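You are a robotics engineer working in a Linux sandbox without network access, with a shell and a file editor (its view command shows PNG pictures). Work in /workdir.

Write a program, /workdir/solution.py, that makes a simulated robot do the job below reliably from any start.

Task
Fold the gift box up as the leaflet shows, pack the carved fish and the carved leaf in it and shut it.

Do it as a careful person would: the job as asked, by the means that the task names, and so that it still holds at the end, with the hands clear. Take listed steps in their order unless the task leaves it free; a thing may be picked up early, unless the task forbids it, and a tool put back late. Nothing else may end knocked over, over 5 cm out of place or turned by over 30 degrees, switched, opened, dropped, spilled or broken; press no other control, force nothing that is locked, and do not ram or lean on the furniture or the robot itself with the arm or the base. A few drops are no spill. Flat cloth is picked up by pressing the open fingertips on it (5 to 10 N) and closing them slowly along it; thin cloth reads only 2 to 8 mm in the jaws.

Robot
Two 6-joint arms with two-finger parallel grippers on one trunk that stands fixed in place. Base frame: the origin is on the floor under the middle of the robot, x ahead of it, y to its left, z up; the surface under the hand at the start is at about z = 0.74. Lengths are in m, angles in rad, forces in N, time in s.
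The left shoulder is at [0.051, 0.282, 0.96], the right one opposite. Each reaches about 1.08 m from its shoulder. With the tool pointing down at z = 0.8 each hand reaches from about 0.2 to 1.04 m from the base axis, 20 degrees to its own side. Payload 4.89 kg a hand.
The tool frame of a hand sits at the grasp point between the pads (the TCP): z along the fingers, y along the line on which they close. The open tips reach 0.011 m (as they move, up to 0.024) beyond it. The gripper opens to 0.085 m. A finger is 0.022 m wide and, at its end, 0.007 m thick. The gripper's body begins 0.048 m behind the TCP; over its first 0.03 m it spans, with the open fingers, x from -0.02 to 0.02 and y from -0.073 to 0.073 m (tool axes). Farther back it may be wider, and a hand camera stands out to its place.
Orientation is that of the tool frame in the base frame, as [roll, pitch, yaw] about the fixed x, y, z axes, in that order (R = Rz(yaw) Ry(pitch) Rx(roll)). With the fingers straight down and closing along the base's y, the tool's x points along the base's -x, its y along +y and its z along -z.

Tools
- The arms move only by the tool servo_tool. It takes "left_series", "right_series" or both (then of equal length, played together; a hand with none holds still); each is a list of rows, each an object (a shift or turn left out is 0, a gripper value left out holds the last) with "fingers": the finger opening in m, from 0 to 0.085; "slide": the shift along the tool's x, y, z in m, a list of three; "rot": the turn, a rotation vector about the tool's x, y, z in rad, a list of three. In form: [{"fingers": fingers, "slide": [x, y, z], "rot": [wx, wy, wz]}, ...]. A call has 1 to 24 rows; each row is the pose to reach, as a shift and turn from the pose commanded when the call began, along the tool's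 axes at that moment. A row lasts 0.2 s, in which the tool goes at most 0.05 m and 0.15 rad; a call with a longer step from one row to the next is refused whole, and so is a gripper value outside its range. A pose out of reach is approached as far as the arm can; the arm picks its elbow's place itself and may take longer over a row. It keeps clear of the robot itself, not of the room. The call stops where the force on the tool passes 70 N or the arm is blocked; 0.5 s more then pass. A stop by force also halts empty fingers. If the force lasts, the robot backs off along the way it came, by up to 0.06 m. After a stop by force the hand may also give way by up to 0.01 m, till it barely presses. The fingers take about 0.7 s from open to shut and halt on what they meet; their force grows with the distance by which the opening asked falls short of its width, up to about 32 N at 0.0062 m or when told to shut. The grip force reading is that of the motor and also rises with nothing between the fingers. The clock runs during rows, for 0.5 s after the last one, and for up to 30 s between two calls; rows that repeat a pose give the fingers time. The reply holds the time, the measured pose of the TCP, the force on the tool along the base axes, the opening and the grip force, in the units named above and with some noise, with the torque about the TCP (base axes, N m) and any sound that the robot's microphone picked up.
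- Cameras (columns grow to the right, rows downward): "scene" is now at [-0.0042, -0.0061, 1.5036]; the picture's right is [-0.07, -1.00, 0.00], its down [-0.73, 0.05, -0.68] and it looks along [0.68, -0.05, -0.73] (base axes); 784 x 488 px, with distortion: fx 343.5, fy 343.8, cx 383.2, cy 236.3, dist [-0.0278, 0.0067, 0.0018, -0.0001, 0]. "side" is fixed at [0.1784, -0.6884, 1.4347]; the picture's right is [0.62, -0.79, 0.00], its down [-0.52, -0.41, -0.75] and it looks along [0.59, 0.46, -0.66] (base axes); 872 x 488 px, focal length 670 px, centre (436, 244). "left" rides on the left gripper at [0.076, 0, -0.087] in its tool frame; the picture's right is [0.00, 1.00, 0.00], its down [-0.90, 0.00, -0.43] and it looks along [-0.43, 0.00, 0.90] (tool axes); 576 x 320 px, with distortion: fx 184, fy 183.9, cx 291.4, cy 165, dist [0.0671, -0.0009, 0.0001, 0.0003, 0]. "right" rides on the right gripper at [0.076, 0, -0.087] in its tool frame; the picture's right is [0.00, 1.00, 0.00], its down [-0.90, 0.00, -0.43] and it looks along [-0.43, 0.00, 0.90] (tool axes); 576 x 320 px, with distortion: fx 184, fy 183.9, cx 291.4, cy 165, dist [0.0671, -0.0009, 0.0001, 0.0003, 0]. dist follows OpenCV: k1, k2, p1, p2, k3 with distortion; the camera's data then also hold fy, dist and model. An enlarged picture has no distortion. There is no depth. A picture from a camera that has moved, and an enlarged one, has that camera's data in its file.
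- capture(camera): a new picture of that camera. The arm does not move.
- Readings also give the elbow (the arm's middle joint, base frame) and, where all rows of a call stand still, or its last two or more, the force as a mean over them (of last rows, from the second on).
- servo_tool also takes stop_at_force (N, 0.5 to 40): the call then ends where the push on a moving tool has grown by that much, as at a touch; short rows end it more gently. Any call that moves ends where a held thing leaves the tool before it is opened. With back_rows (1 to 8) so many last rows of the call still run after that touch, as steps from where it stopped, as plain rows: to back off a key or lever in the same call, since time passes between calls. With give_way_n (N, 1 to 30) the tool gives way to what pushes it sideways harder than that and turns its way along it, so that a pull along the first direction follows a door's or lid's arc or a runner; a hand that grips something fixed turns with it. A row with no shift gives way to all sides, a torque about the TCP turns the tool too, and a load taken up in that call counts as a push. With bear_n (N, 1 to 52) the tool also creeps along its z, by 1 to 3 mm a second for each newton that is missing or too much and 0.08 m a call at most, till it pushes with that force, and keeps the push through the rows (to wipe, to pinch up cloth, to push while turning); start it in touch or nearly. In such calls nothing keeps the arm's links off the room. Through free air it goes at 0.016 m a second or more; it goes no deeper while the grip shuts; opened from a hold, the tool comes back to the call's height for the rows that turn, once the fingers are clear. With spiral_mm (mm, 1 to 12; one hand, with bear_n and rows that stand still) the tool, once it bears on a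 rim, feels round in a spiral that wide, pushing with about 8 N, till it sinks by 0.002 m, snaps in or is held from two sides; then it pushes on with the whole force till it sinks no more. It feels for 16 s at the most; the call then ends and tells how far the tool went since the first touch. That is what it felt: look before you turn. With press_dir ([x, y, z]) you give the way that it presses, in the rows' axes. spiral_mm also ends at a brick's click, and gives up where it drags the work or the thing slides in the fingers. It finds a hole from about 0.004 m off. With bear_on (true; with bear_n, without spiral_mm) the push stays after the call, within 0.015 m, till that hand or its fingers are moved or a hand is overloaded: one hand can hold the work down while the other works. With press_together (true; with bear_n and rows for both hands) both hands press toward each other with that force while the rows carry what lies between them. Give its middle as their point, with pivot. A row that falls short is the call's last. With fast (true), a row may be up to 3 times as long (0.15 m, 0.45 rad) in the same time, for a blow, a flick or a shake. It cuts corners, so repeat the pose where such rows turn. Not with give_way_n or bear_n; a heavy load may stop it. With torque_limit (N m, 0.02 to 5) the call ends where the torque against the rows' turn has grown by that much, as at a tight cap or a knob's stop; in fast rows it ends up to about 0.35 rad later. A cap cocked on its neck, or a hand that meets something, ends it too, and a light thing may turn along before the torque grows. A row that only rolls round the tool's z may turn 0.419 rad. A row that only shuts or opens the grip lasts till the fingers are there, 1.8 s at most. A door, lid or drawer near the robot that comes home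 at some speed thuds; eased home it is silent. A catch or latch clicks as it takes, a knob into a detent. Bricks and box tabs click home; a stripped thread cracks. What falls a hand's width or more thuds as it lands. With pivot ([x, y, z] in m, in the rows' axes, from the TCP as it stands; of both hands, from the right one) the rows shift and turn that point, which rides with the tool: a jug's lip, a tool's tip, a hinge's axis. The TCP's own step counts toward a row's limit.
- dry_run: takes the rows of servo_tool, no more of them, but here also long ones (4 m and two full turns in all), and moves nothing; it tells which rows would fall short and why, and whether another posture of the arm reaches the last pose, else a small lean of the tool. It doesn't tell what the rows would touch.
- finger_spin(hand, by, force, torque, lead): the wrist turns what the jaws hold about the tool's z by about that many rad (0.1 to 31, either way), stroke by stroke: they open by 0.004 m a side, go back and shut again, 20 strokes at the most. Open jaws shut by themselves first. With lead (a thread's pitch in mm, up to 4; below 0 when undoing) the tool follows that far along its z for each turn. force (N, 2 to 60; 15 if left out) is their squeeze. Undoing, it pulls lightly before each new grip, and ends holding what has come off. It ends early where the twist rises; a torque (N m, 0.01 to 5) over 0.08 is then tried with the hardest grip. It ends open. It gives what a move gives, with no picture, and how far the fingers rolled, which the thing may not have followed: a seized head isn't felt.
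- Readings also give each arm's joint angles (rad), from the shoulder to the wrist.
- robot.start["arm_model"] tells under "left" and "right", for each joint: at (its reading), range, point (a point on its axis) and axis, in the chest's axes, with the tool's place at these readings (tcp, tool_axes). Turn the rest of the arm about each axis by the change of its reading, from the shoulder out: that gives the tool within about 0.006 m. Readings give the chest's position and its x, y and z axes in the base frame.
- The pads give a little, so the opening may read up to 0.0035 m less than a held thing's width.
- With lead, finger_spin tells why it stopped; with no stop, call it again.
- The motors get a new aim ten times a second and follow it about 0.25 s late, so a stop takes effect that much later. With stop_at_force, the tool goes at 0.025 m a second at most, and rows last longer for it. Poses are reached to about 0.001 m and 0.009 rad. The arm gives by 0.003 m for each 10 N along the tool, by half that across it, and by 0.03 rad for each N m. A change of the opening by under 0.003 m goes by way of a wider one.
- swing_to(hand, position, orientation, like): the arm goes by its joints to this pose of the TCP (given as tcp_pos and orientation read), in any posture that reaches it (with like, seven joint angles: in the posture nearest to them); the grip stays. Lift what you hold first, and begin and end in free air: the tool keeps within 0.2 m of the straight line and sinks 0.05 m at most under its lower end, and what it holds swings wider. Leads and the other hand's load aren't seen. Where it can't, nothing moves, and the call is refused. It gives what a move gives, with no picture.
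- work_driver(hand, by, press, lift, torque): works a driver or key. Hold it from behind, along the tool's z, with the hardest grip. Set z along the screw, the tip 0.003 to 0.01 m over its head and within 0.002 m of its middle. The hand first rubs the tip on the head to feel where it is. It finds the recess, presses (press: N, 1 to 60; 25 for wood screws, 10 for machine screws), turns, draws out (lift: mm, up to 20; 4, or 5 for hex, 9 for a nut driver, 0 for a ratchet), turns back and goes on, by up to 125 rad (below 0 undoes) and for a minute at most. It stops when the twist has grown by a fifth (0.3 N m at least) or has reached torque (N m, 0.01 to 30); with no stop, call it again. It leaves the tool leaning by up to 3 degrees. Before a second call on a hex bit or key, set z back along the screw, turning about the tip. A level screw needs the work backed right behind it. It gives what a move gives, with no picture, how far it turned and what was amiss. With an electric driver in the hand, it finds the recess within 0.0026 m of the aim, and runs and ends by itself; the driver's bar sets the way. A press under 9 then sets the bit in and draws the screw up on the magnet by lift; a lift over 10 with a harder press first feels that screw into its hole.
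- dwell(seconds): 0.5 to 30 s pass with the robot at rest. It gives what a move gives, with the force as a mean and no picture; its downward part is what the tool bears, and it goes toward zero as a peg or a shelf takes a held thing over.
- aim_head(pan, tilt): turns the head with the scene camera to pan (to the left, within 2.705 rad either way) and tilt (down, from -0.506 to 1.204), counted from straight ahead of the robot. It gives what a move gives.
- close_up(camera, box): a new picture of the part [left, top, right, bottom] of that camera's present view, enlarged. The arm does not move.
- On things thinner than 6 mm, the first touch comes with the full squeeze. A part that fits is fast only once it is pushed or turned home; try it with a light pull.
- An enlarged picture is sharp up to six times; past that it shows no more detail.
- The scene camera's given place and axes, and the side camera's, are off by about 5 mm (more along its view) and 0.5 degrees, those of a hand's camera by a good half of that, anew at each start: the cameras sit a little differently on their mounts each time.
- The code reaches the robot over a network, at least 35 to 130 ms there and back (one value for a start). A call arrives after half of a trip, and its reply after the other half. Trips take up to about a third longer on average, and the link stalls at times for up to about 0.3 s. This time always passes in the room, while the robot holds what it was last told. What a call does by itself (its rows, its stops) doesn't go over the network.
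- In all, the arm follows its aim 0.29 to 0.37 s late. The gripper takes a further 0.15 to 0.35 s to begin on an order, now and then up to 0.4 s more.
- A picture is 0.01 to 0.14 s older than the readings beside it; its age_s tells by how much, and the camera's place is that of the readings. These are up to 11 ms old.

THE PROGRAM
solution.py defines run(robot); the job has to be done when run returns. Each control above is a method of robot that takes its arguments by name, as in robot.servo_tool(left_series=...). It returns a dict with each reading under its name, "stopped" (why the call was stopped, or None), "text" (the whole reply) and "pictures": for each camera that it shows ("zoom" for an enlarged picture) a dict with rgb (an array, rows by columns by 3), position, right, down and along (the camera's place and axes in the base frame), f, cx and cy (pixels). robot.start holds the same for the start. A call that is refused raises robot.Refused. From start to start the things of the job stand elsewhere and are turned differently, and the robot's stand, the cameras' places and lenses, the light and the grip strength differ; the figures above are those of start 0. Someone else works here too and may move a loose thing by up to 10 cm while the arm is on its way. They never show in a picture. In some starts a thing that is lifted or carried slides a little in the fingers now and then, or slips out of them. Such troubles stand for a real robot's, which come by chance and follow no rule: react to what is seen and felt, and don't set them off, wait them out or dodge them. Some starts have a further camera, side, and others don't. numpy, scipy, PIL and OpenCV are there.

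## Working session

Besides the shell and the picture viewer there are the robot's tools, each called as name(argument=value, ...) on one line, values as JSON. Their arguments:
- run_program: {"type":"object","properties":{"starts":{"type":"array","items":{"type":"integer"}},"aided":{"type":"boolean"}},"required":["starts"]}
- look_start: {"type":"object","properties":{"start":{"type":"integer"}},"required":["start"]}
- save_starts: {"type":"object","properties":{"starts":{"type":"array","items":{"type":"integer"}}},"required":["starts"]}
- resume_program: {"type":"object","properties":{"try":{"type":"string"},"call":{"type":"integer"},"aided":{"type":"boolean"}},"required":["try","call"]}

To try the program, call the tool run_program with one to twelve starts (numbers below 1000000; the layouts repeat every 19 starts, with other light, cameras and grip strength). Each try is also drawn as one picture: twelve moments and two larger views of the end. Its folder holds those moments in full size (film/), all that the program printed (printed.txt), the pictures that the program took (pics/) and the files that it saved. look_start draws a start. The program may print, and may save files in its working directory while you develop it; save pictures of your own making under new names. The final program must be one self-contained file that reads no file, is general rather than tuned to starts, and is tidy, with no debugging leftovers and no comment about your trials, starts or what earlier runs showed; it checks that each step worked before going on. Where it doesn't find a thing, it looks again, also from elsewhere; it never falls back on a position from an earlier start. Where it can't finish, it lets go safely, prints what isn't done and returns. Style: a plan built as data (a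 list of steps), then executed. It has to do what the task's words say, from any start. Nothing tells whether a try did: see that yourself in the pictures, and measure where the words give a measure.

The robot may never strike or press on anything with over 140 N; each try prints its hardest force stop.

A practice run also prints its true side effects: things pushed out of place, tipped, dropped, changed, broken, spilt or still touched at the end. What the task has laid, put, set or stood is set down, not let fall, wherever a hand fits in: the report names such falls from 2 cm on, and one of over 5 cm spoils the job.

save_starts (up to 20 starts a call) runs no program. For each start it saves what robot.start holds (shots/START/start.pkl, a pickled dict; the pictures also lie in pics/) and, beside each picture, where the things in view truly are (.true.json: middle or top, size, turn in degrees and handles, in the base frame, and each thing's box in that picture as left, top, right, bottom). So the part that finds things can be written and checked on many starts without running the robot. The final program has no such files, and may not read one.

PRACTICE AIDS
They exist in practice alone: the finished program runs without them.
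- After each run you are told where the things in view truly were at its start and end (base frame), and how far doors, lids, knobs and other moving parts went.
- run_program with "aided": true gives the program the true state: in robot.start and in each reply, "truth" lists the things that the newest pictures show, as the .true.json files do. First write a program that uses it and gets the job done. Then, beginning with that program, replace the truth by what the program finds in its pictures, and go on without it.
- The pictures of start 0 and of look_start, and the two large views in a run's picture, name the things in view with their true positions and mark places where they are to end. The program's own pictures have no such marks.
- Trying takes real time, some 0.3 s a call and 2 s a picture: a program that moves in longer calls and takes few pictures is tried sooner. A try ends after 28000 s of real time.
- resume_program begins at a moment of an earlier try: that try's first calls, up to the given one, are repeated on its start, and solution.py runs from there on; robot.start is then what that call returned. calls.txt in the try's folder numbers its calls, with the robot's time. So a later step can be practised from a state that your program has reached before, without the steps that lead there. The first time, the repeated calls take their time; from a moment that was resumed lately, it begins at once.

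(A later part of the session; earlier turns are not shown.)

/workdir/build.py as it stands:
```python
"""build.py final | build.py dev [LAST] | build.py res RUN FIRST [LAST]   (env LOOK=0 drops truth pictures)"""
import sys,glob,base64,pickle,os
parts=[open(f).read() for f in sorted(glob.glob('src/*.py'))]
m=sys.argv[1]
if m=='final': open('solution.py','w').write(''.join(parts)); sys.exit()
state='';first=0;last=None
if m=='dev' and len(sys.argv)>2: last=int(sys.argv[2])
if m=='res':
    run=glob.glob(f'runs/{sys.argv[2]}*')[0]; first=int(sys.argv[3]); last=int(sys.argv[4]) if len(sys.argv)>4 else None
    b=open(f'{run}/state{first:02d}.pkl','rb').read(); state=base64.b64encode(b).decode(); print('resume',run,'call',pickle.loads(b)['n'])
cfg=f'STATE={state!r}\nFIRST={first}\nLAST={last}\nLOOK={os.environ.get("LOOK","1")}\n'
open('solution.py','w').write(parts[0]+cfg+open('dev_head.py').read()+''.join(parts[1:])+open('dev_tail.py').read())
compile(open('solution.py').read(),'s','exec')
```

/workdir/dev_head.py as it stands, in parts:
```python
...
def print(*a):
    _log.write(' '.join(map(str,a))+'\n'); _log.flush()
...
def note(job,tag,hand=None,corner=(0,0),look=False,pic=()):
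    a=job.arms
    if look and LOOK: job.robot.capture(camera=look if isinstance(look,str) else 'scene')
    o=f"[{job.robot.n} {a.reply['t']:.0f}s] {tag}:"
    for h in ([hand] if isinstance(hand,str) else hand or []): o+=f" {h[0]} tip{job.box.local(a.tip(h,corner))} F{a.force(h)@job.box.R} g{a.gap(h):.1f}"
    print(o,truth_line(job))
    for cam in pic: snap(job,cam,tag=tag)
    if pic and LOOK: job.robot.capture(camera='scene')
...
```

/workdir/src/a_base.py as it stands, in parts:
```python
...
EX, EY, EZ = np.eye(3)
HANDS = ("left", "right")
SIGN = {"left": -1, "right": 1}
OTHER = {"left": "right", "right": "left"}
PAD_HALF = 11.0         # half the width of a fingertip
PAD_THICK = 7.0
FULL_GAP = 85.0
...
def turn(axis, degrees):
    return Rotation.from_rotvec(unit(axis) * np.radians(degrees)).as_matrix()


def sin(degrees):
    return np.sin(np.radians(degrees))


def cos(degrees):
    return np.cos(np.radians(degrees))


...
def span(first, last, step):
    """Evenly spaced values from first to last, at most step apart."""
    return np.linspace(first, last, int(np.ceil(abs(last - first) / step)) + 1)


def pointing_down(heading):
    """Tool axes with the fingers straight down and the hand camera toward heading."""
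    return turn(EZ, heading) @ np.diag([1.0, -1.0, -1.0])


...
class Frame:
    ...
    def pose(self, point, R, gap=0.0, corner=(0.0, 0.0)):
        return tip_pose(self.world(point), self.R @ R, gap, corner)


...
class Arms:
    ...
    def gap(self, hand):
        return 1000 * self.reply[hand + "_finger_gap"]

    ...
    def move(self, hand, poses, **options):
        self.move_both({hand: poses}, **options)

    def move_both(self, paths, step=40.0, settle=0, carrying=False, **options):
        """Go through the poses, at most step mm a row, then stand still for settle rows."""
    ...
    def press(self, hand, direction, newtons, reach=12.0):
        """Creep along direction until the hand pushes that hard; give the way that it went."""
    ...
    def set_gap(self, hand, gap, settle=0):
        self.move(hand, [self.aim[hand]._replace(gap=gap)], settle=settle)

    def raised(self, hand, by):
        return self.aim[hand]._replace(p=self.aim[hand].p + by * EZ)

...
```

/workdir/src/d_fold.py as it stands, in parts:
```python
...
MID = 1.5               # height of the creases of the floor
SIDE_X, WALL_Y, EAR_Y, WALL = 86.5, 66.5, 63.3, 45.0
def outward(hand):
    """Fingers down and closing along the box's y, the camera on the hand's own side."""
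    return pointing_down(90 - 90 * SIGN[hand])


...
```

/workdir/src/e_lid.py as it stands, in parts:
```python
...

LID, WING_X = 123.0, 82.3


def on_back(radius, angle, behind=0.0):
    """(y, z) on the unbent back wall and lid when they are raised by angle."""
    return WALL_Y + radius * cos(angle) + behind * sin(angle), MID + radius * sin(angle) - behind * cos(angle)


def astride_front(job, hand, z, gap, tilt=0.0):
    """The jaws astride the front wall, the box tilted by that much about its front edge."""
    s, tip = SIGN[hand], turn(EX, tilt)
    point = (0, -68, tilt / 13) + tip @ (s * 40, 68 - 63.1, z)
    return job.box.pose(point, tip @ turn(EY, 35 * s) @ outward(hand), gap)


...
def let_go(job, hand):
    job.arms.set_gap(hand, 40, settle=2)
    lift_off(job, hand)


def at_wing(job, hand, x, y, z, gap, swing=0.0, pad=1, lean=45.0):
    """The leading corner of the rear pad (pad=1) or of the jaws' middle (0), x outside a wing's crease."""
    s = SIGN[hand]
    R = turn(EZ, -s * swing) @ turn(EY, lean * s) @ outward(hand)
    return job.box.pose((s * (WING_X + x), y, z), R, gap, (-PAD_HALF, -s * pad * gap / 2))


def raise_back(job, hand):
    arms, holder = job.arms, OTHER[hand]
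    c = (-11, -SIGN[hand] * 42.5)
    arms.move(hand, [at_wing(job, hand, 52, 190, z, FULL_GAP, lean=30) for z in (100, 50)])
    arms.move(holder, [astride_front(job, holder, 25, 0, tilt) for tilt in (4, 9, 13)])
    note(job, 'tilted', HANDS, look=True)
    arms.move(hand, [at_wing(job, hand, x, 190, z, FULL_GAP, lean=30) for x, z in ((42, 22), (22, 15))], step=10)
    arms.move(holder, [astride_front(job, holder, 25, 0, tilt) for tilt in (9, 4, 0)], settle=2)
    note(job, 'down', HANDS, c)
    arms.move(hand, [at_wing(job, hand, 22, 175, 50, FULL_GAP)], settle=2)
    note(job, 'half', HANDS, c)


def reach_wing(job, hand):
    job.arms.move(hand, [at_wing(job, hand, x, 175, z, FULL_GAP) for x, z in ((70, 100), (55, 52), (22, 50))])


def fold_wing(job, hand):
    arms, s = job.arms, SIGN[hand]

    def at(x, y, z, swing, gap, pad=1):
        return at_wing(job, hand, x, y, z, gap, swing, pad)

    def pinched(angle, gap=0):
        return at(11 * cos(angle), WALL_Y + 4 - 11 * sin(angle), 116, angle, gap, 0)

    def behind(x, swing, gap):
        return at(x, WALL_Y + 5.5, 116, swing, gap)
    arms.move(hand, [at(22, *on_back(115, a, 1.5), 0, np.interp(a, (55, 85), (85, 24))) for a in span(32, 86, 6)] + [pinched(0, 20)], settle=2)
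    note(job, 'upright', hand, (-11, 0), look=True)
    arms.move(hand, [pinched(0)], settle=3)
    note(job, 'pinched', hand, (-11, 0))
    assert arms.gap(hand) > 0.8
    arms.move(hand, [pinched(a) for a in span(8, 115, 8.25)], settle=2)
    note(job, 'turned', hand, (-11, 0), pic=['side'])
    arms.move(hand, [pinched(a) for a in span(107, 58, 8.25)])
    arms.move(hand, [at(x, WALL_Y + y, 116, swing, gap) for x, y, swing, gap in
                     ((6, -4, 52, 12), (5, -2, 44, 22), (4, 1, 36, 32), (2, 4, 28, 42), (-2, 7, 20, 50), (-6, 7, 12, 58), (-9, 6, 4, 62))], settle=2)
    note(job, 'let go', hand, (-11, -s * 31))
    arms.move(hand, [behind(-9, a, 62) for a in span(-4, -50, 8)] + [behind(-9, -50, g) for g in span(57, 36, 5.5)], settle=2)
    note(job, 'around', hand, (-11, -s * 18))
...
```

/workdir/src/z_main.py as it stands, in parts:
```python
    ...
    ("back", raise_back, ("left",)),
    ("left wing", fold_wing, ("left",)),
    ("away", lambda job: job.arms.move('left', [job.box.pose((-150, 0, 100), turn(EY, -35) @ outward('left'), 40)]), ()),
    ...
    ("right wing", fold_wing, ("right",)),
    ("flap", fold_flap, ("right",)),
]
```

View /workdir/pics/b.png

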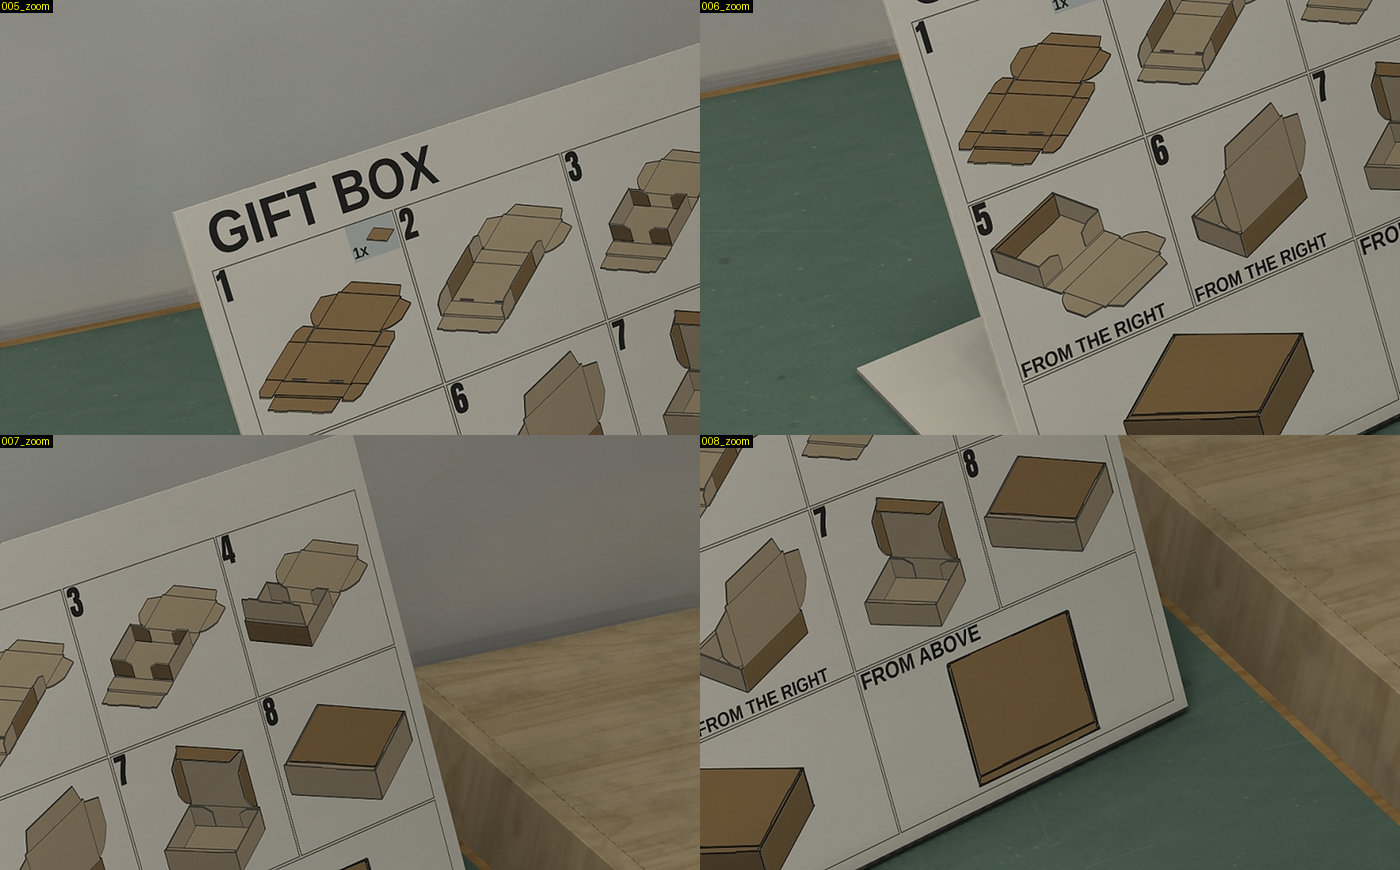

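```bash
cd /workdir
python3 - <<'E'
s=open('src/e_lid.py').read()
s=s[:s.index('def raise_back')]+'''def raise_back(job, hand):
    """Tilt the box to get a finger under a wing, sweep the lid upright and hold it by its corner."""
    arms, holder = job.arms, OTHER[hand]
    arms.move(hand, [at_wing(job, hand, 52, 190, z, FULL_GAP, lean=30) for z in (100, 50)])
    arms.move(holder, [astride_front(job, holder, 25, 0, tilt) for tilt in (4, 9, 13)])
    arms.move(hand, [at_wing(job, hand, x, 190, z, FULL_GAP, lean=30) for x, z in ((42, 22), (22, 15))], step=10)
    arms.move(holder, [astride_front(job, holder, 24, 0, tilt) for tilt in (9, 4, -1)])
    arms.move(hand, [at_wing(job, hand, 22, *on_back(115, a, MID), np.interp(a, (55, 85), (85, 24)))
                     for a in span(26, 86, 6)], settle=1)
    note(job, 'upright', hand, (-11, 0), look=True)
    arms.move(hand, [at_wing(job, hand, x, UPRIGHT, z, 20, pad=0) for x, z in ((15, 135), (-20, 145))], step=15)
    arms.move(hand, [at_wing(job, hand, -20, UPRIGHT, 145, 0, pad=0)], settle=3)
    note(job, 'pinched', hand, (-11, 0))
    assert arms.gap(hand) > 0.8
    let_go(job, holder)
    arms.press(hand, -EZ, 3)
    note(job, 'seated', hand, (-11, 0), look=True)


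def fold_flap(job, hand):
    arms = job.arms

    def at(ahead, up, gap=0):
        return job.box.pose((0, UPRIGHT - ahead, MID + WALL + LID + up), outward(hand), gap)
    start = at(-20, 55)
    arms.move(hand, [arms.raised(hand, 130), start, at(-20, 28)])
    arms.move(hand, [at(*spot) for spot in ((0, 28), (12, 24), (22, 14), (27, 0), (26, -20))], step=7, settle=2)
    note(job, 'pushed', HANDS, pic=['side'])
    arms.move(hand, [at(27, 22), at(9, 24, 29), at(9, 24, 29)], step=15)
    arms.move(hand, [at(9, -28, 29)], step=8, settle=2)
    note(job, 'swept', HANDS)
    arms.move(hand, [at(5, -30, 20), at(2, -32, 0)], settle=3)
    note(job, 'flat', HANDS)
    arms.move(hand, [at(5, -30, 20), at(9, -28, 29), at(9, -28, 29), at(12, 30, 35)], step=12, settle=2)
    note(job, 'free', HANDS)


def pinched_wing(job, hand, angle, gap=0, radius=11):
    return at_wing(job, hand, radius * cos(angle), UPRIGHT - radius * sin(angle), 116, gap, angle, 0)


def reach_wing(job, hand):
    job.arms.move(hand, [at_wing(job, hand, 50, UPRIGHT, z, 30, pad=0) for z in (200, 150)])


def turn_wing(job, hand, angle=115):
    arms = job.arms
    arms.set_gap(hand, 30, settle=1)
    arms.move(hand, [pinched_wing(job, hand, 0, 30)], step=20)
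    arms.move(hand, [pinched_wing(job, hand, 0)], settle=3)
    note(job, 'pinched', HANDS, (-11, 0), look=True)
    assert arms.gap(hand) > 0.8
    arms.move(hand, [pinched_wing(job, hand, a) for a in span(8, angle, 8.25)], settle=2)
    note(job, 'turned', HANDS, (-11, 0))
    arms.move(hand, [pinched_wing(job, hand, a) for a in span(angle - 8, 60, 8.25)])


def leave_wing(job, hand):
    job.arms.set_gap(hand, 16, settle=1)
    job.arms.move(hand, [pinched_wing(job, hand, 60, 16, 55)], step=15)


def flatten_wing(job, hand):
    arms = job.arms

    def at(x, ahead, gap):
        return at_wing(job, hand, x, UPRIGHT - ahead, 116, gap, pad=0)
    arms.move(hand, [pinched_wing(job, hand, 30, 16, 60), at(45, 9, 29), at(25, 9, 29)])
    arms.move(hand, [at(-28, 9, 29)], step=8, settle=2)
    note(job, 'swept', HANDS, (-11, 0))
    arms.move(hand, [at(-30, 5, 20), at(-30, 2, 0)], settle=3)
    note(job, 'flat', HANDS, (-11, 0))


def leave_flat(job, hand):
    job.arms.move(hand, [at_wing(job, hand, x, UPRIGHT + 3, 116, gap) for x, gap in ((-28, 20), (-24, 40), (-20, 55), (-20, 55), (40, 55))], step=15)


'''
s=s.replace("LID, WING_X = 123.0, 82.3\n","LID, WING_X = 123.0, 82.3\nUPRIGHT = WALL_Y + 4     # y of the lid while it is held upright\n")
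open('src/e_lid.py','w').write(s)
s=open('src/z_main.py').read()
s=s[:s.index('    ("left wing"')]+'''    ("flap", fold_flap, ("right",)),
    ("reach", reach_wing, ("right",)),
    ("right wing", turn_wing, ("right",)),
    ("leave", leave_wing, ("right",)),
    ("flatten", flatten_wing, ("right",)),
    ("left wing", turn_wing, ("left",)),
    ("leave", leave_wing, ("left",)),
    ("flatten", flatten_wing, ("left",)),
]
'''
open('src/z_main.py','w').write(s)
E
python3 build.py res 021 25
```

```text
resume runs/021_start18 call 86
```

resume_program(try="runs/021_start18", call=86, aided=true)

```text
start 18: the program ran to its end; ended at 278 s after 50 calls; force stops 0; side effects: gift box lid is still touched; gift box right dust is still touched; gift box left dust is still touched; picture: runs/025_start18/film.png
truly, at the start (base frame, m): gift box middle [0.725, 0.017, 0.741], turned -83.0 degrees; carved fish middle [0.627, 0.278, 0.758], turned -104.0 degrees; gift box inside top [0.726, 0.018, 0.743], turned -83.0 degrees; carved leaf middle [0.709, 0.258, 0.758], turned -104.0 degrees; order board middle [0.668, 0.267, 0.744], turned -104.0 degrees; duster middle [0.686, 0.499, 0.758], its own corners [[0.747, 0.561, 0.741], [0.788, 0.443, 0.753], [0.56, 0.438, 0.741], [0.644, 0.606, 0.741]], 34% lying open; gift box left side middle [0.711, 0.126, 0.741], turned to 0.0 degrees (shut 90.0, open 0.0); gift box right front ear middle [0.647, -0.102, 0.741], turned to -0.0 degrees (shut 90.0, open 0.0); orange t-shirt middle [0.891, 0.477, 0.783], its own corners (two of the hem, then the upper outer ends) [[0.9, 0.383, 0.744], [0.874, 0.487, 0.742], [1.019, 0.397, 0.752], [0.825, 0.412, 0.741]], the middle of its top edge [0.924,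 0.587, 0.744], 12% lying open; gift box left front ear middle [0.62, 0.114, 0.741], turned to -0.0 degrees (shut 90.0, open 0.0); gift box inner wall middle [0.585, 0.0, 0.741], turned to 0.0 degrees (shut 90.0, open 0.0); gift box wall top middle [0.61, 0.003, 0.741], turned to -0.0 degrees (shut 90.0, open 0.0); gift box left back ear middle [0.799, 0.136, 0.741], turned to 0.0 degrees (shut 90.0, open 0.0); gift box front wall middle [0.636, 0.006, 0.741], turned to -0.0 degrees (shut 90.0, open 0.0); gift box right side middle [0.738, -0.091, 0.741], turned to 0.0 degrees (shut 90.0, open 0.0); gift box left lid wing middle [0.887, 0.137, 0.741], turned to 0.0 degrees (shut 90.0, open 0.0)
truly, at the end (base frame, m): gift box middle [0.617, -0.067, 0.742], turned -90.0 degrees; carved fish middle [0.627, 0.278, 0.758], turned -104.0 degrees; gift box inside top [0.618, -0.067, 0.743], turned -90.0 degrees; carved leaf middle [0.709, 0.258, 0.758], turned -104.0 degrees; gift box left lid wing middle [0.691, -0.002, 0.85], turned to 172.0 degrees (shut 90.0, open 0.0); gift box right lid wing middle [0.691, -0.133, 0.85], turned to 172.0 degrees (shut 90.0, open 0.0); gift box lid middle [0.693, -0.068, 0.847], turned to 10.3 degrees (shut 90.0, open 0.0); gift box lid flap middle [0.676, -0.068, 0.912], turned to 80.3 degrees (shut 90.0, open 0.0); gift box left back ear middle [0.679, -0.006, 0.765], turned to 92.0 degrees (shut 90.0, open 0.0); gift box right back ear middle [0.679, -0.129, 0.764], turned to 92.3 degrees (shut 90.0, open 0.0); gift box right side middle [0.617, -0.154, 0.764], turned to 88.9 degrees (shut 90.0, open 0.0); gift box left side middle [0.617, 0.02, 0.765], turned to 89.0 degrees (shut 90.0, open 0.0); gift box back wall middle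 [0.688, -0.067, 0.764], turned to 78.7 degrees (shut 90.0, open 0.0); gift box left front ear middle [0.553, -0.009, 0.765], turned to 89.6 degrees (shut 90.0, open 0.0); gift box wall top middle [0.553, -0.067, 0.787], turned to 85.7 degrees (shut 90.0, open 0.0); gift box inner wall middle [0.557, -0.067, 0.765], turned to 93.3 degrees (shut 90.0, open 0.0)
truly, parts that move: gift box left side turns from 90 (shut) to 0 (open) degrees: 0 at the start, 0 to 89 on the way, 89 at the end; gift box right front ear turns from 90 (shut) to 0 (open) degrees: -0 at the start, -0 to -0 on the way, -0 at the end; gift box left front ear turns from 90 (shut) to 0 (open) degrees: -0 at the start, -0 to 90 on the way, 89.6 at the end; gift box inner wall turns from 90 (shut) to 0 (open) degrees: 0 at the start, 0 to 95 on the way, 93.3 at the end; gift box wall top turns from 90 (shut) to 0 (open) degrees: -0 at the start, -0 to 85.7 on the way, 85.7 at the end; gift box left back ear turns from 90 (shut) to 0 (open) degrees: 0 at the start, 0 to 92.3 on the way, 92 at the end; gift box front wall turns from 90 (shut) to 0 (open) degrees: -0 at the start, -0 to 90.5 on the way, 89.4 at the end; gift box right side turns from 90 (shut) to 0 (open) degrees: 0 at the start, 0 to 89 on the way, 88.9 at the end
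```

```bash
cd /workdir && ./L
```

```text
15:26:32
runs/025_start18
resync left
[87 190s] == 25 away done (2): box[-1  1  2] 0/0 
[89 194s] gripped: r tip[ 39.4 -63.9  22.7] F[-0.   0.2  0.1] g9.7 box[-1  0  2] 0/0 
[89 194s] == 26 grip done (6): box[-1  0  2] 0/0 
[95 204s] upright: l tip[-104.3   63.5  116.6] F[-0.3  1.9 -1.4] g24.8 box[-1  0  2] 0/1 BW79 LID9 LW4
[97 209s] pinched: l tip[-62.9  69.9 146.1] F[-0.7  1.1  0. ] g2.7 box[-1  0  2] 0/0 BW84 LID7
[102 216s] seated: l tip[-61.8  69.7 145.3] F[0.6 0.5 3. ] g3.3 box[ 1 -3  1] 0/0 BW82 LID8
[102 216s] == 27 back done (39): box[ 1 -3  1] 0/0 BW82 LID8
[104 222s] pushed: l tip[-69.6  69.9 137.1] F[0.7 1.4 2.9] g3.3 r tip[  0.2  44.  151.6] F[-0.2 -0.7  4.6] g0.0 box[-1 -5  1] -1/0 BW80 LID10 FLAP133
[109 227s] swept: l tip[-69.9  69.9 137.1] F[0.3 0.9 3. ] g2.9 r tip[  0.1  60.9 141.7] F[-0.1 -0.7  2.5] g29.1 box[ 0 -4  1] 0/0 BW80 LID10 FLAP139
[110 229s] flat: l tip[-70.9  71.4 136.9] F[-0.5  6.6  1.7] g3.1 r tip[  0.1  66.4 137.4] F[ 0.6 -7.   1.6] g17.4 box[ 1 -2  1] 2/0 BW79 LID11 FLAP154 LW-1
[111 232s] free: l tip[-70.   69.4 137.2] F[-0.1  0.5  2.9] g3.1 r tip[  0.6  58.8 199. ] F[-0.4 -0.  -0.2] g34.6 box[ 1 -3  1] 1/0 BW80 LID10 FLAP84
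[111 232s] == 28 flap done (61): box[ 1 -3  1] 1/0 BW80 LID10 FLAP84
[112 234s] == 29 reach done (64): box[ 1 -4  1] 0/0 BW80 LID10 FLAP84
[116 239s] pinched: l tip[-62.1  69.2 145. ] F[0.2 0.5 3.3] g3.1 r tip[ 93.9  69.9 116. ] F[0.  0.1 0.1] g2.9 box[ 1 -4  1] 0/0 BW80 LID10 FLAP84
[117 243s] turned: l tip[-62.   69.2 144.8] F[1.  0.2 2.6] g3.1 r tip[ 77.9  59.8 116.4] F[-1.  -0.   2.9] g3.2 box[ 1 -5  1] 0/0 BW79 LID11 FLAP81 RW115
[118 245s] == 30 right wing done (81): box[ 1 -5  1] 1/0 BW78 LID12 FLAP81 RW61
[120 248s] == 31 leave done (85): box[ 1 -6  2] 0/0 BW79 LID11 FLAP81 RW59
[122 254s] swept: l tip[-64.   69.9 144.4] F[-3.   0.9  3. ] g2.8 r tip[ 55.   60.5 116.1] F[ 2.7 -0.9  0. ] g29.3 box[-2 -7  1] 0/0 BW79 LID11 FLAP81 RW138
[123 255s] flat: l tip[-63.6  69.8 144.4] F[-2.1  1.1  2.8] g3.0 r tip[ 52.4  67.3 116. ] F[ 2.4 -1.3  0.8] g6.9 box[-1 -7  1] 0/0 BW79 LID11 FLAP81 RW172
[123 255s] == 32 flatten done (95): box[-1 -7  1] 0/0 BW79 LID11 FLAP81 RW172
[127 260s] pinched: l tip[-92.5  69.8 116.5] F[-0.3  1.4  0.3] g3.0 r tip[ 52.2  67.4 116. ] F[ 0.3 -1.5  1.6] g6.9 box[-1 -7  2] 0/0 BW79 LID10 FLAP81 RW172
[128 264s] turned: l tip[-78.1  59.8 117.2] F[-2.2  1.5 -0.1] g3.0 r tip[ 52.9  67.6 116.2] F[ 2.2 -1.3  1.8] g6.9 box[ 0 -6  2] 0/0 BW80 LID10 FLAP80 LW115 RW172
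[129 266s] == 33 left wing done (112): box[-1 -7  1] 0/0 BW79 LID10 FLAP80 LW60 RW172
[131 270s] == 34 leave done (115): box[-2 -6  1] -1/0 BW79 LID10 FLAP80 LW59 RW172
[133 275s] swept: l tip[-54.   60.6 116.1] F[-2.2 -0.2  0.2] g30.0 r tip[ 52.8  67.9 116. ] F[2.5 0.3 0.8] g6.9 box[-3 -6  1] -2/0 BW79 LID9 FLAP80 LW134 RW172
[134 277s] flat: l tip[-51.9  67.6 116.7] F[-0.6 -0.1  0.2] g7.2 r tip[ 52.2  67.4 115.9] F[ 0.4 -0.2  0.9] g6.9 box[-2 -7  2] 0/0 BW79 LID10 FLAP80 LW172 RW172
[134 277s] == 35 flatten done (124): box[-2 -7  2] 0/0 BW79 LID10 FLAP80 LW172 RW172
[134 277s] end: box[-2 -7  2] 0/0 BW79 LID10 FLAP80 LW172 RW172
```

```bash
cd /workdir
cat > src/g_shut.py <<'E'
# ---------------------------------------------------------------- shutting

def leaning(hand, lean=30.0):
    """Fingers closing along the box's x and leaning to the hand's side, the camera toward the robot."""
    return turn(EY, lean * SIGN[hand]) @ pointing_down(-90)


def on_lid(along, ajar, above=MID):
    """(y, z) on the lid, along from its hinge, when it is ajar by that angle."""
    return WALL_Y - along * cos(ajar) + above * sin(ajar), MID + WALL + along * sin(ajar) + above * cos(ajar)


def at_rim(job, hand, y, z):
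    """The lowest rear corner of the shut fingers over the front wall."""
    s = SIGN[hand]
    return job.box.pose((s * 25, y, z), turn(EX, 8) @ leaning(hand), 0, (-PAD_HALF, -s * PAD_THICK))


def at_lid(job, hand, y, z):
    """The lowest front corner of the shut fingers."""
    s = SIGN[hand]
    return job.box.pose((s * 30, y, z), leaning(hand), 0, (PAD_HALF, -s * PAD_THICK))


def press_rim(job, hand):
    arms = job.arms
    arms.move(hand, [at_rim(job, hand, -57, z) for z in (120, 56)])
    arms.move(hand, [at_rim(job, hand, -57, 44)], step=5, settle=2)
    note(job, 'rim', hand, (-11, 7), look=True)


def lower_lid(job, hand, ajar):
    arms = job.arms
    start = at_lid(job, hand, 220, 85)
    arms.move(hand, [at_lid(job, hand, 220, 200), start])
    edge = [on_back(WALL + LID, a, MID) for a in span(35, 88, 6)]
    arms.move(hand, [at_lid(job, hand, y, z - 25) for y, z in edge], settle=1)
    note(job, 'upright', hand, (11, -7), look=True)
    arms.move(hand, [at_lid(job, hand, *on_lid(98, a)) for a in span(85, 52, 6)], settle=2)
    note(job, '52', hand, (11, -7))
    arms.move(hand, [at_lid(job, hand, *on_lid(98, a)) for a in span(48, ajar, 4)], settle=2)
    note(job, 'ajar', hand, (11, -7), pic=['side'])


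def tuck_flap(job, hand):
    arms, closer = job.arms, OTHER[hand]
    arms.move(hand, [at_rim(job, hand, -57, 53), at_rim(job, hand, -78, 53)], step=10)
    arms.move(closer, [at_lid(job, closer, *on_lid(98, a)) for a in span(38, 22, 4)], settle=2)
    note(job, '22', HANDS)
    arms.move(hand, [at_rim(job, hand, -54, 53)], step=5, settle=2)
    note(job, 'tucked', HANDS)
    arms.move(closer, [at_lid(job, closer, *on_lid(98, a)) for a in span(20, 12, 2)], settle=2)
    note(job, '12', HANDS)
    arms.move(hand, [at_rim(job, hand, -78, 55), at_rim(job, hand, -100, 100)])
    arms.move(closer, [at_lid(job, closer, *on_lid(98, a)) for a in span(10, -1, 2)], settle=2)
    note(job, 'shut', HANDS)
    arms.move(closer, [arms.raised(closer, 60)], step=5, settle=2)
    note(job, 'free', HANDS)


E
python3 - <<'E'
s=open('src/z_main.py').read()
s=s.rstrip()[:-1]+'''    ("leave", leave_flat, ("left",)),
    ("find", true_box, ()),
    ("away", lambda job: job.arms.move('left', [job.box.pose((-140, -40, 130), leaning('left'))]), ()),
    ("rim", press_rim, ("left",)),
    ("leave", leave_flat, ("right",)),
    ("away", lambda job: job.arms.move('right', [job.box.pose((150, 120, 200), leaning('right'))]), ()),
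    ("lower", lower_lid, ("right", 41)),
    ("tuck", tuck_flap, ("left",)),
]
'''
open('src/z_main.py','w').write(s)
E
python3 build.py res 025 36
```

```text
resume runs/025_start18 call 134
```

resume_program(try="runs/025_start18", call=134, aided=true)

```text
start 18: the program ran to its end; ended at 317 s after 24 calls; force stops 0; side effects: gift box lid is still touched; picture: runs/026_start18/film.png
truly, at the start (base frame, m): gift box middle [0.725, 0.017, 0.741], turned -83.0 degrees; carved fish middle [0.627, 0.278, 0.758], turned -104.0 degrees; gift box inside top [0.726, 0.018, 0.743], turned -83.0 degrees; carved leaf middle [0.709, 0.258, 0.758], turned -104.0 degrees; order board middle [0.668, 0.267, 0.744], turned -104.0 degrees; duster middle [0.686, 0.499, 0.758], its own corners [[0.747, 0.561, 0.741], [0.788, 0.443, 0.753], [0.56, 0.438, 0.741], [0.644, 0.606, 0.741]], 34% lying open; gift box left side middle [0.711, 0.126, 0.741], turned to 0.0 degrees (shut 90.0, open 0.0); gift box right front ear middle [0.647, -0.102, 0.741], turned to -0.0 degrees (shut 90.0, open 0.0); orange t-shirt middle [0.891, 0.477, 0.783], its own corners (two of the hem, then the upper outer ends) [[0.9, 0.383, 0.744], [0.874, 0.487, 0.742], [1.019, 0.397, 0.752], [0.825, 0.412, 0.741]], the middle of its top edge [0.924, 0.587, 0.744], 12% lying open; gift box left front ear middle [0.62, 0.114, 0.741], turned to -0.0 degrees (shut 90.0, open 0.0); gift box inner wall middle [0.585, 0.0, 0.741], turned to 0.0 degrees (shut 90.0, open 0.0); gift box wall top middle [0.61, 0.003, 0.741], turned to -0.0 degrees (shut 90.0, open 0.0); gift box left back ear middle [0.799, 0.136, 0.741], turned to 0.0 degrees (shut 90.0, open 0.0); gift box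 front wall middle [0.636, 0.006, 0.741], turned to -0.0 degrees (shut 90.0, open 0.0); gift box right side middle [0.738, -0.091, 0.741], turned to 0.0 degrees (shut 90.0, open 0.0); gift box left lid wing middle [0.887, 0.137, 0.741], turned to 0.0 degrees (shut 90.0, open 0.0)
truly, at the end (base frame, m): gift box middle [0.589, -0.069, 0.741], turned -107.0 degrees; carved fish middle [0.627, 0.278, 0.758], turned -104.0 degrees; gift box inside top [0.59, -0.069, 0.743], turned -107.0 degrees; carved leaf middle [0.709, 0.258, 0.758], turned -104.0 degrees; gift box lid middle [0.616, -0.077, 0.825], turned to 61.1 degrees (shut 90.0, open 0.0); gift box lid flap middle [0.558, -0.059, 0.852], turned to 83.5 degrees (shut 90.0, open 0.0); gift box right lid wing middle [0.581, -0.148, 0.815], turned to 103.4 degrees (shut 90.0, open 0.0); gift box wall top middle [0.528, -0.05, 0.787], turned to 85.8 degrees (shut 90.0, open 0.0); gift box front wall middle [0.525, -0.049, 0.764], turned to 89.3 degrees (shut 90.0, open 0.0); gift box inner wall middle [0.532, -0.051, 0.765], turned to 93.3 degrees (shut 90.0, open 0.0); gift box left front ear middle [0.545, 0.006, 0.764], turned to 89.6 degrees (shut 90.0, open 0.0); gift box right back ear middle [0.632, -0.146, 0.764], turned to 88.6 degrees (shut 90.0, open 0.0); gift box right side middle [0.563, -0.152, 0.764], turned to 89.0 degrees (shut 90.0, open 0.0); gift box back wall middle [0.657, -0.089, 0.764], turned to 78.7 degrees (shut 90.0, open 0.0); gift box right front ear middle [0.511, -0.106, 0.764], turned to 89.6 degrees (shut 90.0, open 0.0); gift box left lid wing middle [0.627, 0.005, 0.814], turned to 91.0 degrees (shut 90.0, open 0.0)
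truly, parts that move: gift box left side turns from 90 (shut) to 0 (open) degrees: 0 at the start, 0 to 89 on the way, 88.9 at the end; gift box right front ear turns from 90 (shut) to 0 (open) degrees: -0 at the start, -0 to 89.6 on the way, 89.6 at the end; gift box left front ear turns from 90 (shut) to 0 (open) degrees: -0 at the start, -0 to 90 on the way, 89.6 at the end; gift box inner wall turns from 90 (shut) to 0 (open) degrees: 0 at the start, 0 to 95 on the way, 93.3 at the end; gift box wall top turns from 90 (shut) to 0 (open) degrees: -0 at the start, -0 to 85.8 on the way, 85.8 at the end; gift box left back ear turns from 90 (shut) to 0 (open) degrees: 0 at the start, 0 to 92.3 on the way, 89.3 at the end; gift box front wall turns from 90 (shut) to 0 (open) degrees: -0 at the start, -0 to 90.5 on the way, 89.3 at the end; gift box right side turns from 90 (shut) to 0 (open) degrees: 0 at the start, 0 to 89 on the way, 89 at the end
```

```bash
cd /workdir && ./L
```

```text
15:33:19
runs/026_start18
[135 280s] == 36 leave done (3): box[-3 -6  2] -1/0 BW79 LID10 FLAP80 LW91 RW172
[135 280s] == 37 find done (3): box[0 0 2] 0/0 BW79 LID10 FLAP80 LW91 RW172
[136 282s] == 38 away done (7): box[0 0 2] 0/0 BW79 LID10 FLAP80 LW91 RW172
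[139 286s] rim: l tip[-24.2 -57.5  47. ] F[ 0.6 -1.8  5.3] g0.0 box[0 0 1] 0/0 BW79 LID9 FLAP80 RW172
[139 286s] == 39 rim done (14): box[0 0 1] 0/0 BW79 LID9 FLAP80 RW172
[140 289s] == 40 leave done (16): box[ 3 -1  1] -3/0 BW37 FLAP80 RW104
[141 292s] == 41 away done (19): box[ 3 -1  1] -3/0 BW37 FLAP80 RW104
[144 297s] upright: r tip[ 30.2  73.5 144. ] F[-0.2  0.2 -0.1] g0.2 box[ 3 -1  2] -3/0 BW82 LID6 FLAP80 LW91 RW104
[145 299s] 52: r tip[ 30.2   6.8 124.9] F[0.3 1.2 0.8] g0.2 box[ 3 -1  2] -3/0 BW91 LID35 FLAP80 LW91 RW103
[146 301s] ajar: r tip[ 30.3  -6.7 111.7] F[-0.5  1.1  0.9] g0.2 box[ 3 -1  2] -3/0 BW91 LID46 FLAP80 LW91 RW103
[149 301s] == 42 lower done (34): box[ 3 -1  2] -3/0 BW91 LID46 FLAP80 LW91 RW103
[151 305s] 22: l tip[-18.2 -89.7  54.9] F[ 0.  -0.2  0.1] g0.0 r tip[ 24.2 -12.5  87.9] F[-0.1  0.7  1.1] g0.2 box[  3 -14   1] -6/0 BW91 LID62 FLAP80 LW91 RW103
[152 307s] tucked: l tip[-18.7 -66.3  55.8] F[-0.4 -1.5 -1.1] g0.0 r tip[ 24.1 -12.5  88.6] F[0.1 1.2 2.4] g0.2 box[  3 -13   1] -7/0 BW91 LID61 FLAP114 LW91 RW103
[153 309s] 12: l tip[-18.8 -66.4  55.7] F[-0.5 -1.8 -1.6] g0.0 r tip[ 24.3 -17.7  72.4] F[0.8 1.7 3.5] g0.2 box[  5 -10   1] -11/0 BW91 LID73 FLAP119 LW91 RW103
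[155 313s] shut: l tip[ -19.4 -112.2  102.2] F[ 0.1  0.2 -0.2] g0.0 r tip[ 23.7 -20.8  49.8] F[-0.8  0.   2. ] g0.2 box[  5 -11   1] -11/0 BW90 LID90 FLAP91 LW91 RW103
[156 317s] free: l tip[ -19.4 -112.2  102.2] F[-0.  -0.1 -0. ] g0.0 r tip[ 24.6 -20.7 109.3] F[0.1 0.1 0.5] g0.2 box[  4 -29   1] -16/0 BW79 LID61 FLAP84 LW91 RW103
[156 317s] == 43 tuck done (55): box[  4 -29   1] -16/0 BW79 LID61 FLAP84 LW91 RW103
[156 317s] end: box[  4 -29   1] -16/0 BW79 LID61 FLAP84 LW91 RW103
```

```bash
cd /workdir
python3 - <<'E'
s=open('src/g_shut.py').read()
s=s.replace("""    note(job, 'shut', HANDS)
""","""    note(job, 'shut', HANDS)
    arms.move(closer, [arms.raised(closer, -6)], step=2, settle=2)
    note(job, 'pressed', HANDS)
    arms.move(closer, [arms.raised(closer, 10)], step=2, settle=2)
    for t in (4, 10, 30, 30):
        arms.reply = job.robot.dwell(seconds=t)
        print({k: v for k, v in arms.reply.items() if 'right' in k and 'force' in k})
        note(job, 'dwell', closer, look=True)
""").replace("arms.raised(closer, 60)], step=5","arms.raised(closer, 130)], step=5")
open('src/g_shut.py','w').write(s)
E
python3 build.py res 025 36
```

```text
resume runs/025_start18 call 134
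```

resume_program(try="runs/025_start18", call=134, aided=true)

```text
start 18: the program ran to its end; ended at 401 s after 35 calls; force stops 0; side effects: none; picture: runs/027_start18/film.png
truly, at the start (base frame, m): gift box middle [0.725, 0.017, 0.741], turned -83.0 degrees; carved fish middle [0.627, 0.278, 0.758], turned -104.0 degrees; gift box inside top [0.726, 0.018, 0.743], turned -83.0 degrees; carved leaf middle [0.709, 0.258, 0.758], turned -104.0 degrees; order board middle [0.668, 0.267, 0.744], turned -104.0 degrees; duster middle [0.686, 0.499, 0.758], its own corners [[0.747, 0.561, 0.741], [0.788, 0.443, 0.753], [0.56, 0.438, 0.741], [0.644, 0.606, 0.741]], 34% lying open; gift box left side middle [0.711, 0.126, 0.741], turned to 0.0 degrees (shut 90.0, open 0.0); gift box right front ear middle [0.647, -0.102, 0.741], turned to -0.0 degrees (shut 90.0, open 0.0); orange t-shirt middle [0.891, 0.477, 0.783], its own corners (two of the hem, then the upper outer ends) [[0.9, 0.383, 0.744], [0.874, 0.487, 0.742], [1.019, 0.397, 0.752], [0.825, 0.412, 0.741]], the middle of its top edge [0.924, 0.587, 0.744], 12% lying open; gift box left front ear middle [0.62, 0.114, 0.741], turned to -0.0 degrees (shut 90.0, open 0.0); gift box inner wall middle [0.585, 0.0, 0.741], turned to 0.0 degrees (shut 90.0, open 0.0); gift box wall top middle [0.61, 0.003, 0.741], turned to -0.0 degrees (shut 90.0, open 0.0); gift box left back ear middle [0.799, 0.136, 0.741], turned to 0.0 degrees (shut 90.0, open 0.0); gift box front wall middle [0.636, 0.006, 0.741], turned to -0.0 degrees (shut 90.0, open 0.0); gift box right side middle [0.738, -0.091, 0.741], turned to 0.0 degrees (shut 90.0, open 0.0); gift box left lid wing middle [0.887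, 0.137, 0.741], turned to 0.0 degrees (shut 90.0, open 0.0)
truly, at the end (base frame, m): gift box middle [0.601, -0.072, 0.741], turned -105.0 degrees; carved fish middle [0.627, 0.278, 0.758], turned -104.0 degrees; gift box inside top [0.602, -0.073, 0.743], turned -105.0 degrees; carved leaf middle [0.709, 0.258, 0.758], turned -104.0 degrees; gift box lid flap middle [0.645, -0.084, 0.893], turned to 83.5 degrees (shut 90.0, open 0.0); gift box wall top middle [0.539, -0.056, 0.787], turned to 85.8 degrees (shut 90.0, open 0.0); gift box front wall middle [0.536, -0.055, 0.764], turned to 89.4 degrees (shut 90.0, open 0.0); gift box inner wall middle [0.543, -0.057, 0.765], turned to 93.2 degrees (shut 90.0, open 0.0); gift box right lid wing middle [0.641, -0.164, 0.835], turned to 103.2 degrees (shut 90.0, open 0.0); gift box lid middle [0.677, -0.093, 0.836], turned to 53.0 degrees (shut 90.0, open 0.0); gift box left side middle [0.623, 0.011, 0.764], turned to 89.5 degrees (shut 90.0, open 0.0); gift box left lid wing middle [0.682, -0.01, 0.835], turned to 90.9 degrees (shut 90.0, open 0.0); gift box right side middle [0.578, -0.156, 0.764], turned to 89.5 degrees (shut 90.0, open 0.0); gift box right back ear middle [0.646, -0.148, 0.764], turned to 88.4 degrees (shut 90.0, open 0.0); gift box left back ear middle [0.678, -0.03, 0.764], turned to 88.8 degrees (shut 90.0, open 0.0); gift box back wall middle [0.679, -0.093, 0.759], turned to 51.5 degrees (shut 90.0, open 0.0)
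truly, parts that move: gift box left side turns from 90 (shut) to 0 (open) degrees: 0 at the start, 0 to 89.6 on the way, 89.5 at the end; gift box right front ear turns from 90 (shut) to 0 (open) degrees: -0 at the start, -0 to -0 on the way, -0 at the end; gift box left front ear turns from 90 (shut) to 0 (open) degrees: -0 at the start, -0 to -0 on the way, -0 at the end; gift box inner wall turns from 90 (shut) to 0 (open) degrees: 0 at the start, 0 to 93.3 on the way, 93.2 at the end; gift box wall top turns from 90 (shut) to 0 (open) degrees: -0 at the start, -0 to 85.8 on the way, 85.8 at the end; gift box left back ear turns from 90 (shut) to 0 (open) degrees: 0 at the start, 0 to 92 on the way, 88.8 at the end; gift box front wall turns from 90 (shut) to 0 (open) degrees: -0 at the start, -0 to 89.4 on the way, 89.4 at the end; gift box right side turns from 90 (shut) to 0 (open) degrees: 0 at the start, 0 to 89.6 on the way, 89.5 at the end
```

```bash
cd /workdir && ./L | sed -n '1,2p;16,100p'
```

```text
15:38:59
runs/027_start18
[153 310s] 12: l tip[-18.9 -66.3  55.1] F[-0.4 -1.6 -1.7] g0.0 r tip[ 24.5 -18.   72.5] F[-0.1  1.3  2.9] g0.3 box[  7 -10   1] -11/0 BW91 LID73 FLAP117 LW91 RW103
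[155 313s] shut: l tip[ -19.4 -112.2  102.3] F[ 0.2  0.  -0.1] g0.0 r tip[ 23.8 -20.7  49.7] F[-0.6 -0.4  2.1] g0.3 box[  7 -10   1] -12/0 BW90 LID90 FLAP91 LW91 RW103
[156 315s] pressed: l tip[ -19.4 -112.3  102.3] F[-0.2 -0.3 -0.4] g0.0 r tip[ 24.1 -20.5  45.6] F[-0.5 -1.2  4.5] g0.3 box[  7 -10   1] -12/0 BW90 LID93 FLAP87 LW91 RW103
{'right_wrist_force': [-0.3, 0.1, 0.3], 'right_mean force': [0.19, -0.03, 0.42], 'right_finger_force': 17.4}
[159 322s] dwell: r tip[ 24.5 -20.5  53.9] F[0.  0.2 0.4] g0.3 box[  7 -10   1] -12/0 BW87 LID90 FLAP89 LW91 RW103
{'right_wrist_force': [0.3, -0.3, 0.8], 'right_mean force': [0.06, -0.01, 0.51], 'right_finger_force': 17.5}
[161 332s] dwell: r tip[ 24.5 -20.5  53.9] F[0.  0.1 0.5] g0.3 box[  7 -10   1] -12/0 BW87 LID90 FLAP89 LW91 RW103
{'right_wrist_force': [1.2, -1.1, -0.1], 'right_mean force': [0.04, 0.04, 0.55], 'right_finger_force': 17.3}
[163 363s] dwell: r tip[ 24.5 -20.5  53.9] F[-0.   0.   0.6] g0.3 box[  7 -10   1] -12/0 BW87 LID90 FLAP89 LW91 RW103
{'right_wrist_force': [0.0, 0.3, 0.8], 'right_mean force': [0.03, -0.01, 0.66], 'right_finger_force': 17.6}
[165 394s] dwell: r tip[ 24.5 -20.5  53.9] F[0.  0.  0.7] g0.3 box[  7 -10   1] -12/0 BW87 LID90 FLAP89 LW91 RW103
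[167 401s] free: l tip[ -19.4 -112.2  102.3] F[-0.2  0.3 -0.5] g0.0 r tip[ 23.9 -20.4 183.1] F[-0.  -0.1  0.2] g0.3 box[  6 -17   1] -14/0 BW52 LID53 FLAP84 LW91 RW103
[167 401s] == 43 tuck done (144): box[  6 -17   1] -14/0 BW52 LID53 FLAP84 LW91 RW103
[167 401s] end: box[  6 -17   1] -14/0 BW52 LID53 FLAP84 LW91 RW103
```

```bash
cd /workdir
cp src/e_lid.py e_lid_flatten.bak
python3 - <<'E'
s=open('src/e_lid.py').read()
s=s[:s.index('def flatten_wing')]
a=s.index("    arms.move(hand, [at(27, 22), at(9"); b=s.index("def pinched_wing")
s=s[:a]+"    arms.move(hand, [at(27, 0), at(27, 40)], step=15, settle=1)\n    note(job, 'free', HANDS)\n\n\n"+s[b:]
s=s.replace(", pic=['side']","").replace("WALL_Y + 4 ","WALL_Y + 8 ").replace("angle=115","angle=88").replace("span(angle - 8, 60, 8.25)","span(angle - 8, 47, 8.25)").replace("pinched_wing(job, hand, 60, 16, 55)","pinched_wing(job, hand, 47, 16, 55)")
s=s.replace("(27, 0), (26, -20))","(27, 0), (27, -12))")
open('src/e_lid.py','w').write(s)
s=open('src/z_main.py').read()
s=s[:s.index('    ("leave", leave_wing, ("right",))')]+'''    ("left wing", turn_wing, ("left",)),
    ("leave", leave_wing, ("left",)),
    ("away", lambda job: job.arms.move('left', [job.box.pose((-100, -40, 130), turn(EY, -35) @ outward('left'), 40)]), ()),
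    ("grip", grip_front, ("left",)),
    ("leave", leave_wing, ("right",)),
    ("let go", let_go, ("left",)),
    ("away", lambda job: job.arms.move('right', [job.box.pose((150, 120, 200), leaning('right'))]), ()),
    ("rim", press_rim, ("left",)),
    ("lower", lower_lid, ("right",)),
    ("wings", tuck_wings, ("left",)),
    ("tuck", tuck_flap, ("left",)),
]
'''
open('src/z_main.py','w').write(s)
s=open('src/g_shut.py').read()
s=s[:s.index('def at_rim')]+'''PUSH_X, SPREAD = 34.0, 57.0      # the inner fingertip's x and the opening at which the outer one holds a wing square


def at_rim(job, hand, y, z):
    """The lowest rear corner of the shut fingers over the front wall, across from the other hand."""
    s = SIGN[hand]
    return job.box.pose((-s * PUSH_X, y, z), turn(EX, 8) @ leaning(hand), 0, (-PAD_HALF, -s * PAD_THICK))


def at_lid(job, hand, x, y, z, pitch=0.0, gap=SPREAD):
    """The lowest front corner of the inner fingertip."""
    s = SIGN[hand]
    return job.box.pose((s * x, y, z), turn(EX, pitch) @ leaning(hand), gap, (PAD_HALF, s * gap / 2))


def astride_lid(job, hand, ajar, out=0.0):
    return at_lid(job, hand, PUSH_X + out, *on_lid(100, ajar), 50 - ajar)


def press_rim(job, hand):
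    arms = job.arms
    arms.move(hand, [at_rim(job, hand, -60, z) for z in (120, 56)])
    arms.move(hand, [at_rim(job, hand, -57, 41)], step=5, settle=2)
    note(job, 'rim', hand, (-11, 7), look=True)


def lower_lid(job, hand):
    arms, x = job.arms, PUSH_X + 16
    arms.move(hand, [at_lid(job, hand, x, 220, z) for z in (200, 85)])
    edge = [on_back(WALL + LID, a, MID) for a in span(35, 88, 6)]
    arms.move(hand, [at_lid(job, hand, x, y, z - 23) for y, z in edge], settle=1)
    note(job, 'upright', hand, (11, 28.5), look=True)
    arms.move(hand, [at_lid(job, hand, x, *on_lid(100, a)) for a in span(85, 66, 6)] + [astride_lid(job, hand, 60, 16)], settle=2)
    note(job, '60', hand, (11, 28.5))


def tuck_wings(job, hand):
    arms = job.arms
    start = astride_lid(job, hand, 60, 16)
    arms.move(hand, [at_rim(job, hand, -60, 56), at_rim(job, hand, -80, 90), at_rim(job, hand, -80, 190),
                     start._replace(p=start.p + 70 * EZ), start._replace(p=start.p + 15 * EZ), start], settle=1)
    note(job, 'both', HANDS, look=True)
    arms.move_both({h: [astride_lid(job, h, 60, -2)] for h in HANDS}, step=4, settle=2)
    note(job, 'squeezed', HANDS, pic=['side', 'scene'])
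    arms.move_both({h: [astride_lid(job, h, a, -2) for a in span(57, 42, 3)] for h in HANDS}, settle=2)
    note(job, '42', HANDS)
    arms.move_both({h: [astride_lid(job, h, a, -2) for a in span(39, 33, 3)] for h in HANDS}, settle=2)
    note(job, '33', HANDS)
    arms.move_both({h: [at_lid(job, h, PUSH_X, *on_lid(100, a), pitch, 69) for a, pitch in ((33, 17), (33, 17), (30, 11), (26, 5), (23, 0))] for h in HANDS}, settle=2)
    note(job, '23', HANDS)


def tuck_flap(job, hand):
    arms, closer = job.arms, OTHER[hand]

    def pressing(first, last):
        return [at_lid(job, closer, PUSH_X, *on_lid(100, a), 0, 69) for a in span(first, last, 2.5)]
    arms.move(hand, [arms.raised(hand, 60), at_rim(job, hand, -100, 130), at_rim(job, hand, -100, 53)])
    arms.move(hand, [at_rim(job, hand, -57, 53)], step=6, settle=2)
    note(job, 'tucked', HANDS, look=True)
    arms.move(closer, pressing(21, 13), settle=2)
    note(job, '13', HANDS)
    arms.move(hand, [at_rim(job, hand, -78, 55), at_rim(job, hand, -100, 100)])
    arms.move(closer, pressing(11, -2), settle=2)
    note(job, 'shut', HANDS)
    arms.move(closer, [arms.raised(closer, 70)], step=10, settle=2)
    note(job, 'free', HANDS)
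    for t in (10, 20):
        arms.reply = job.robot.dwell(seconds=t)
        note(job, 'dwell', look=True)


'''
open('src/g_shut.py','w').write(s)
E
python3 - <<'E'
exec(open('/workdir/src/a_base.py').read())
R=turn(EY,30)@pointing_down(-90); print(R.round(2))
E
python3 build.py res 021 25
```

```text
[[ 0.   -0.87 -0.5 ]
 [-1.   -0.    0.  ]
 [-0.    0.5  -0.87]]
resume runs/021_start18 call 86
```

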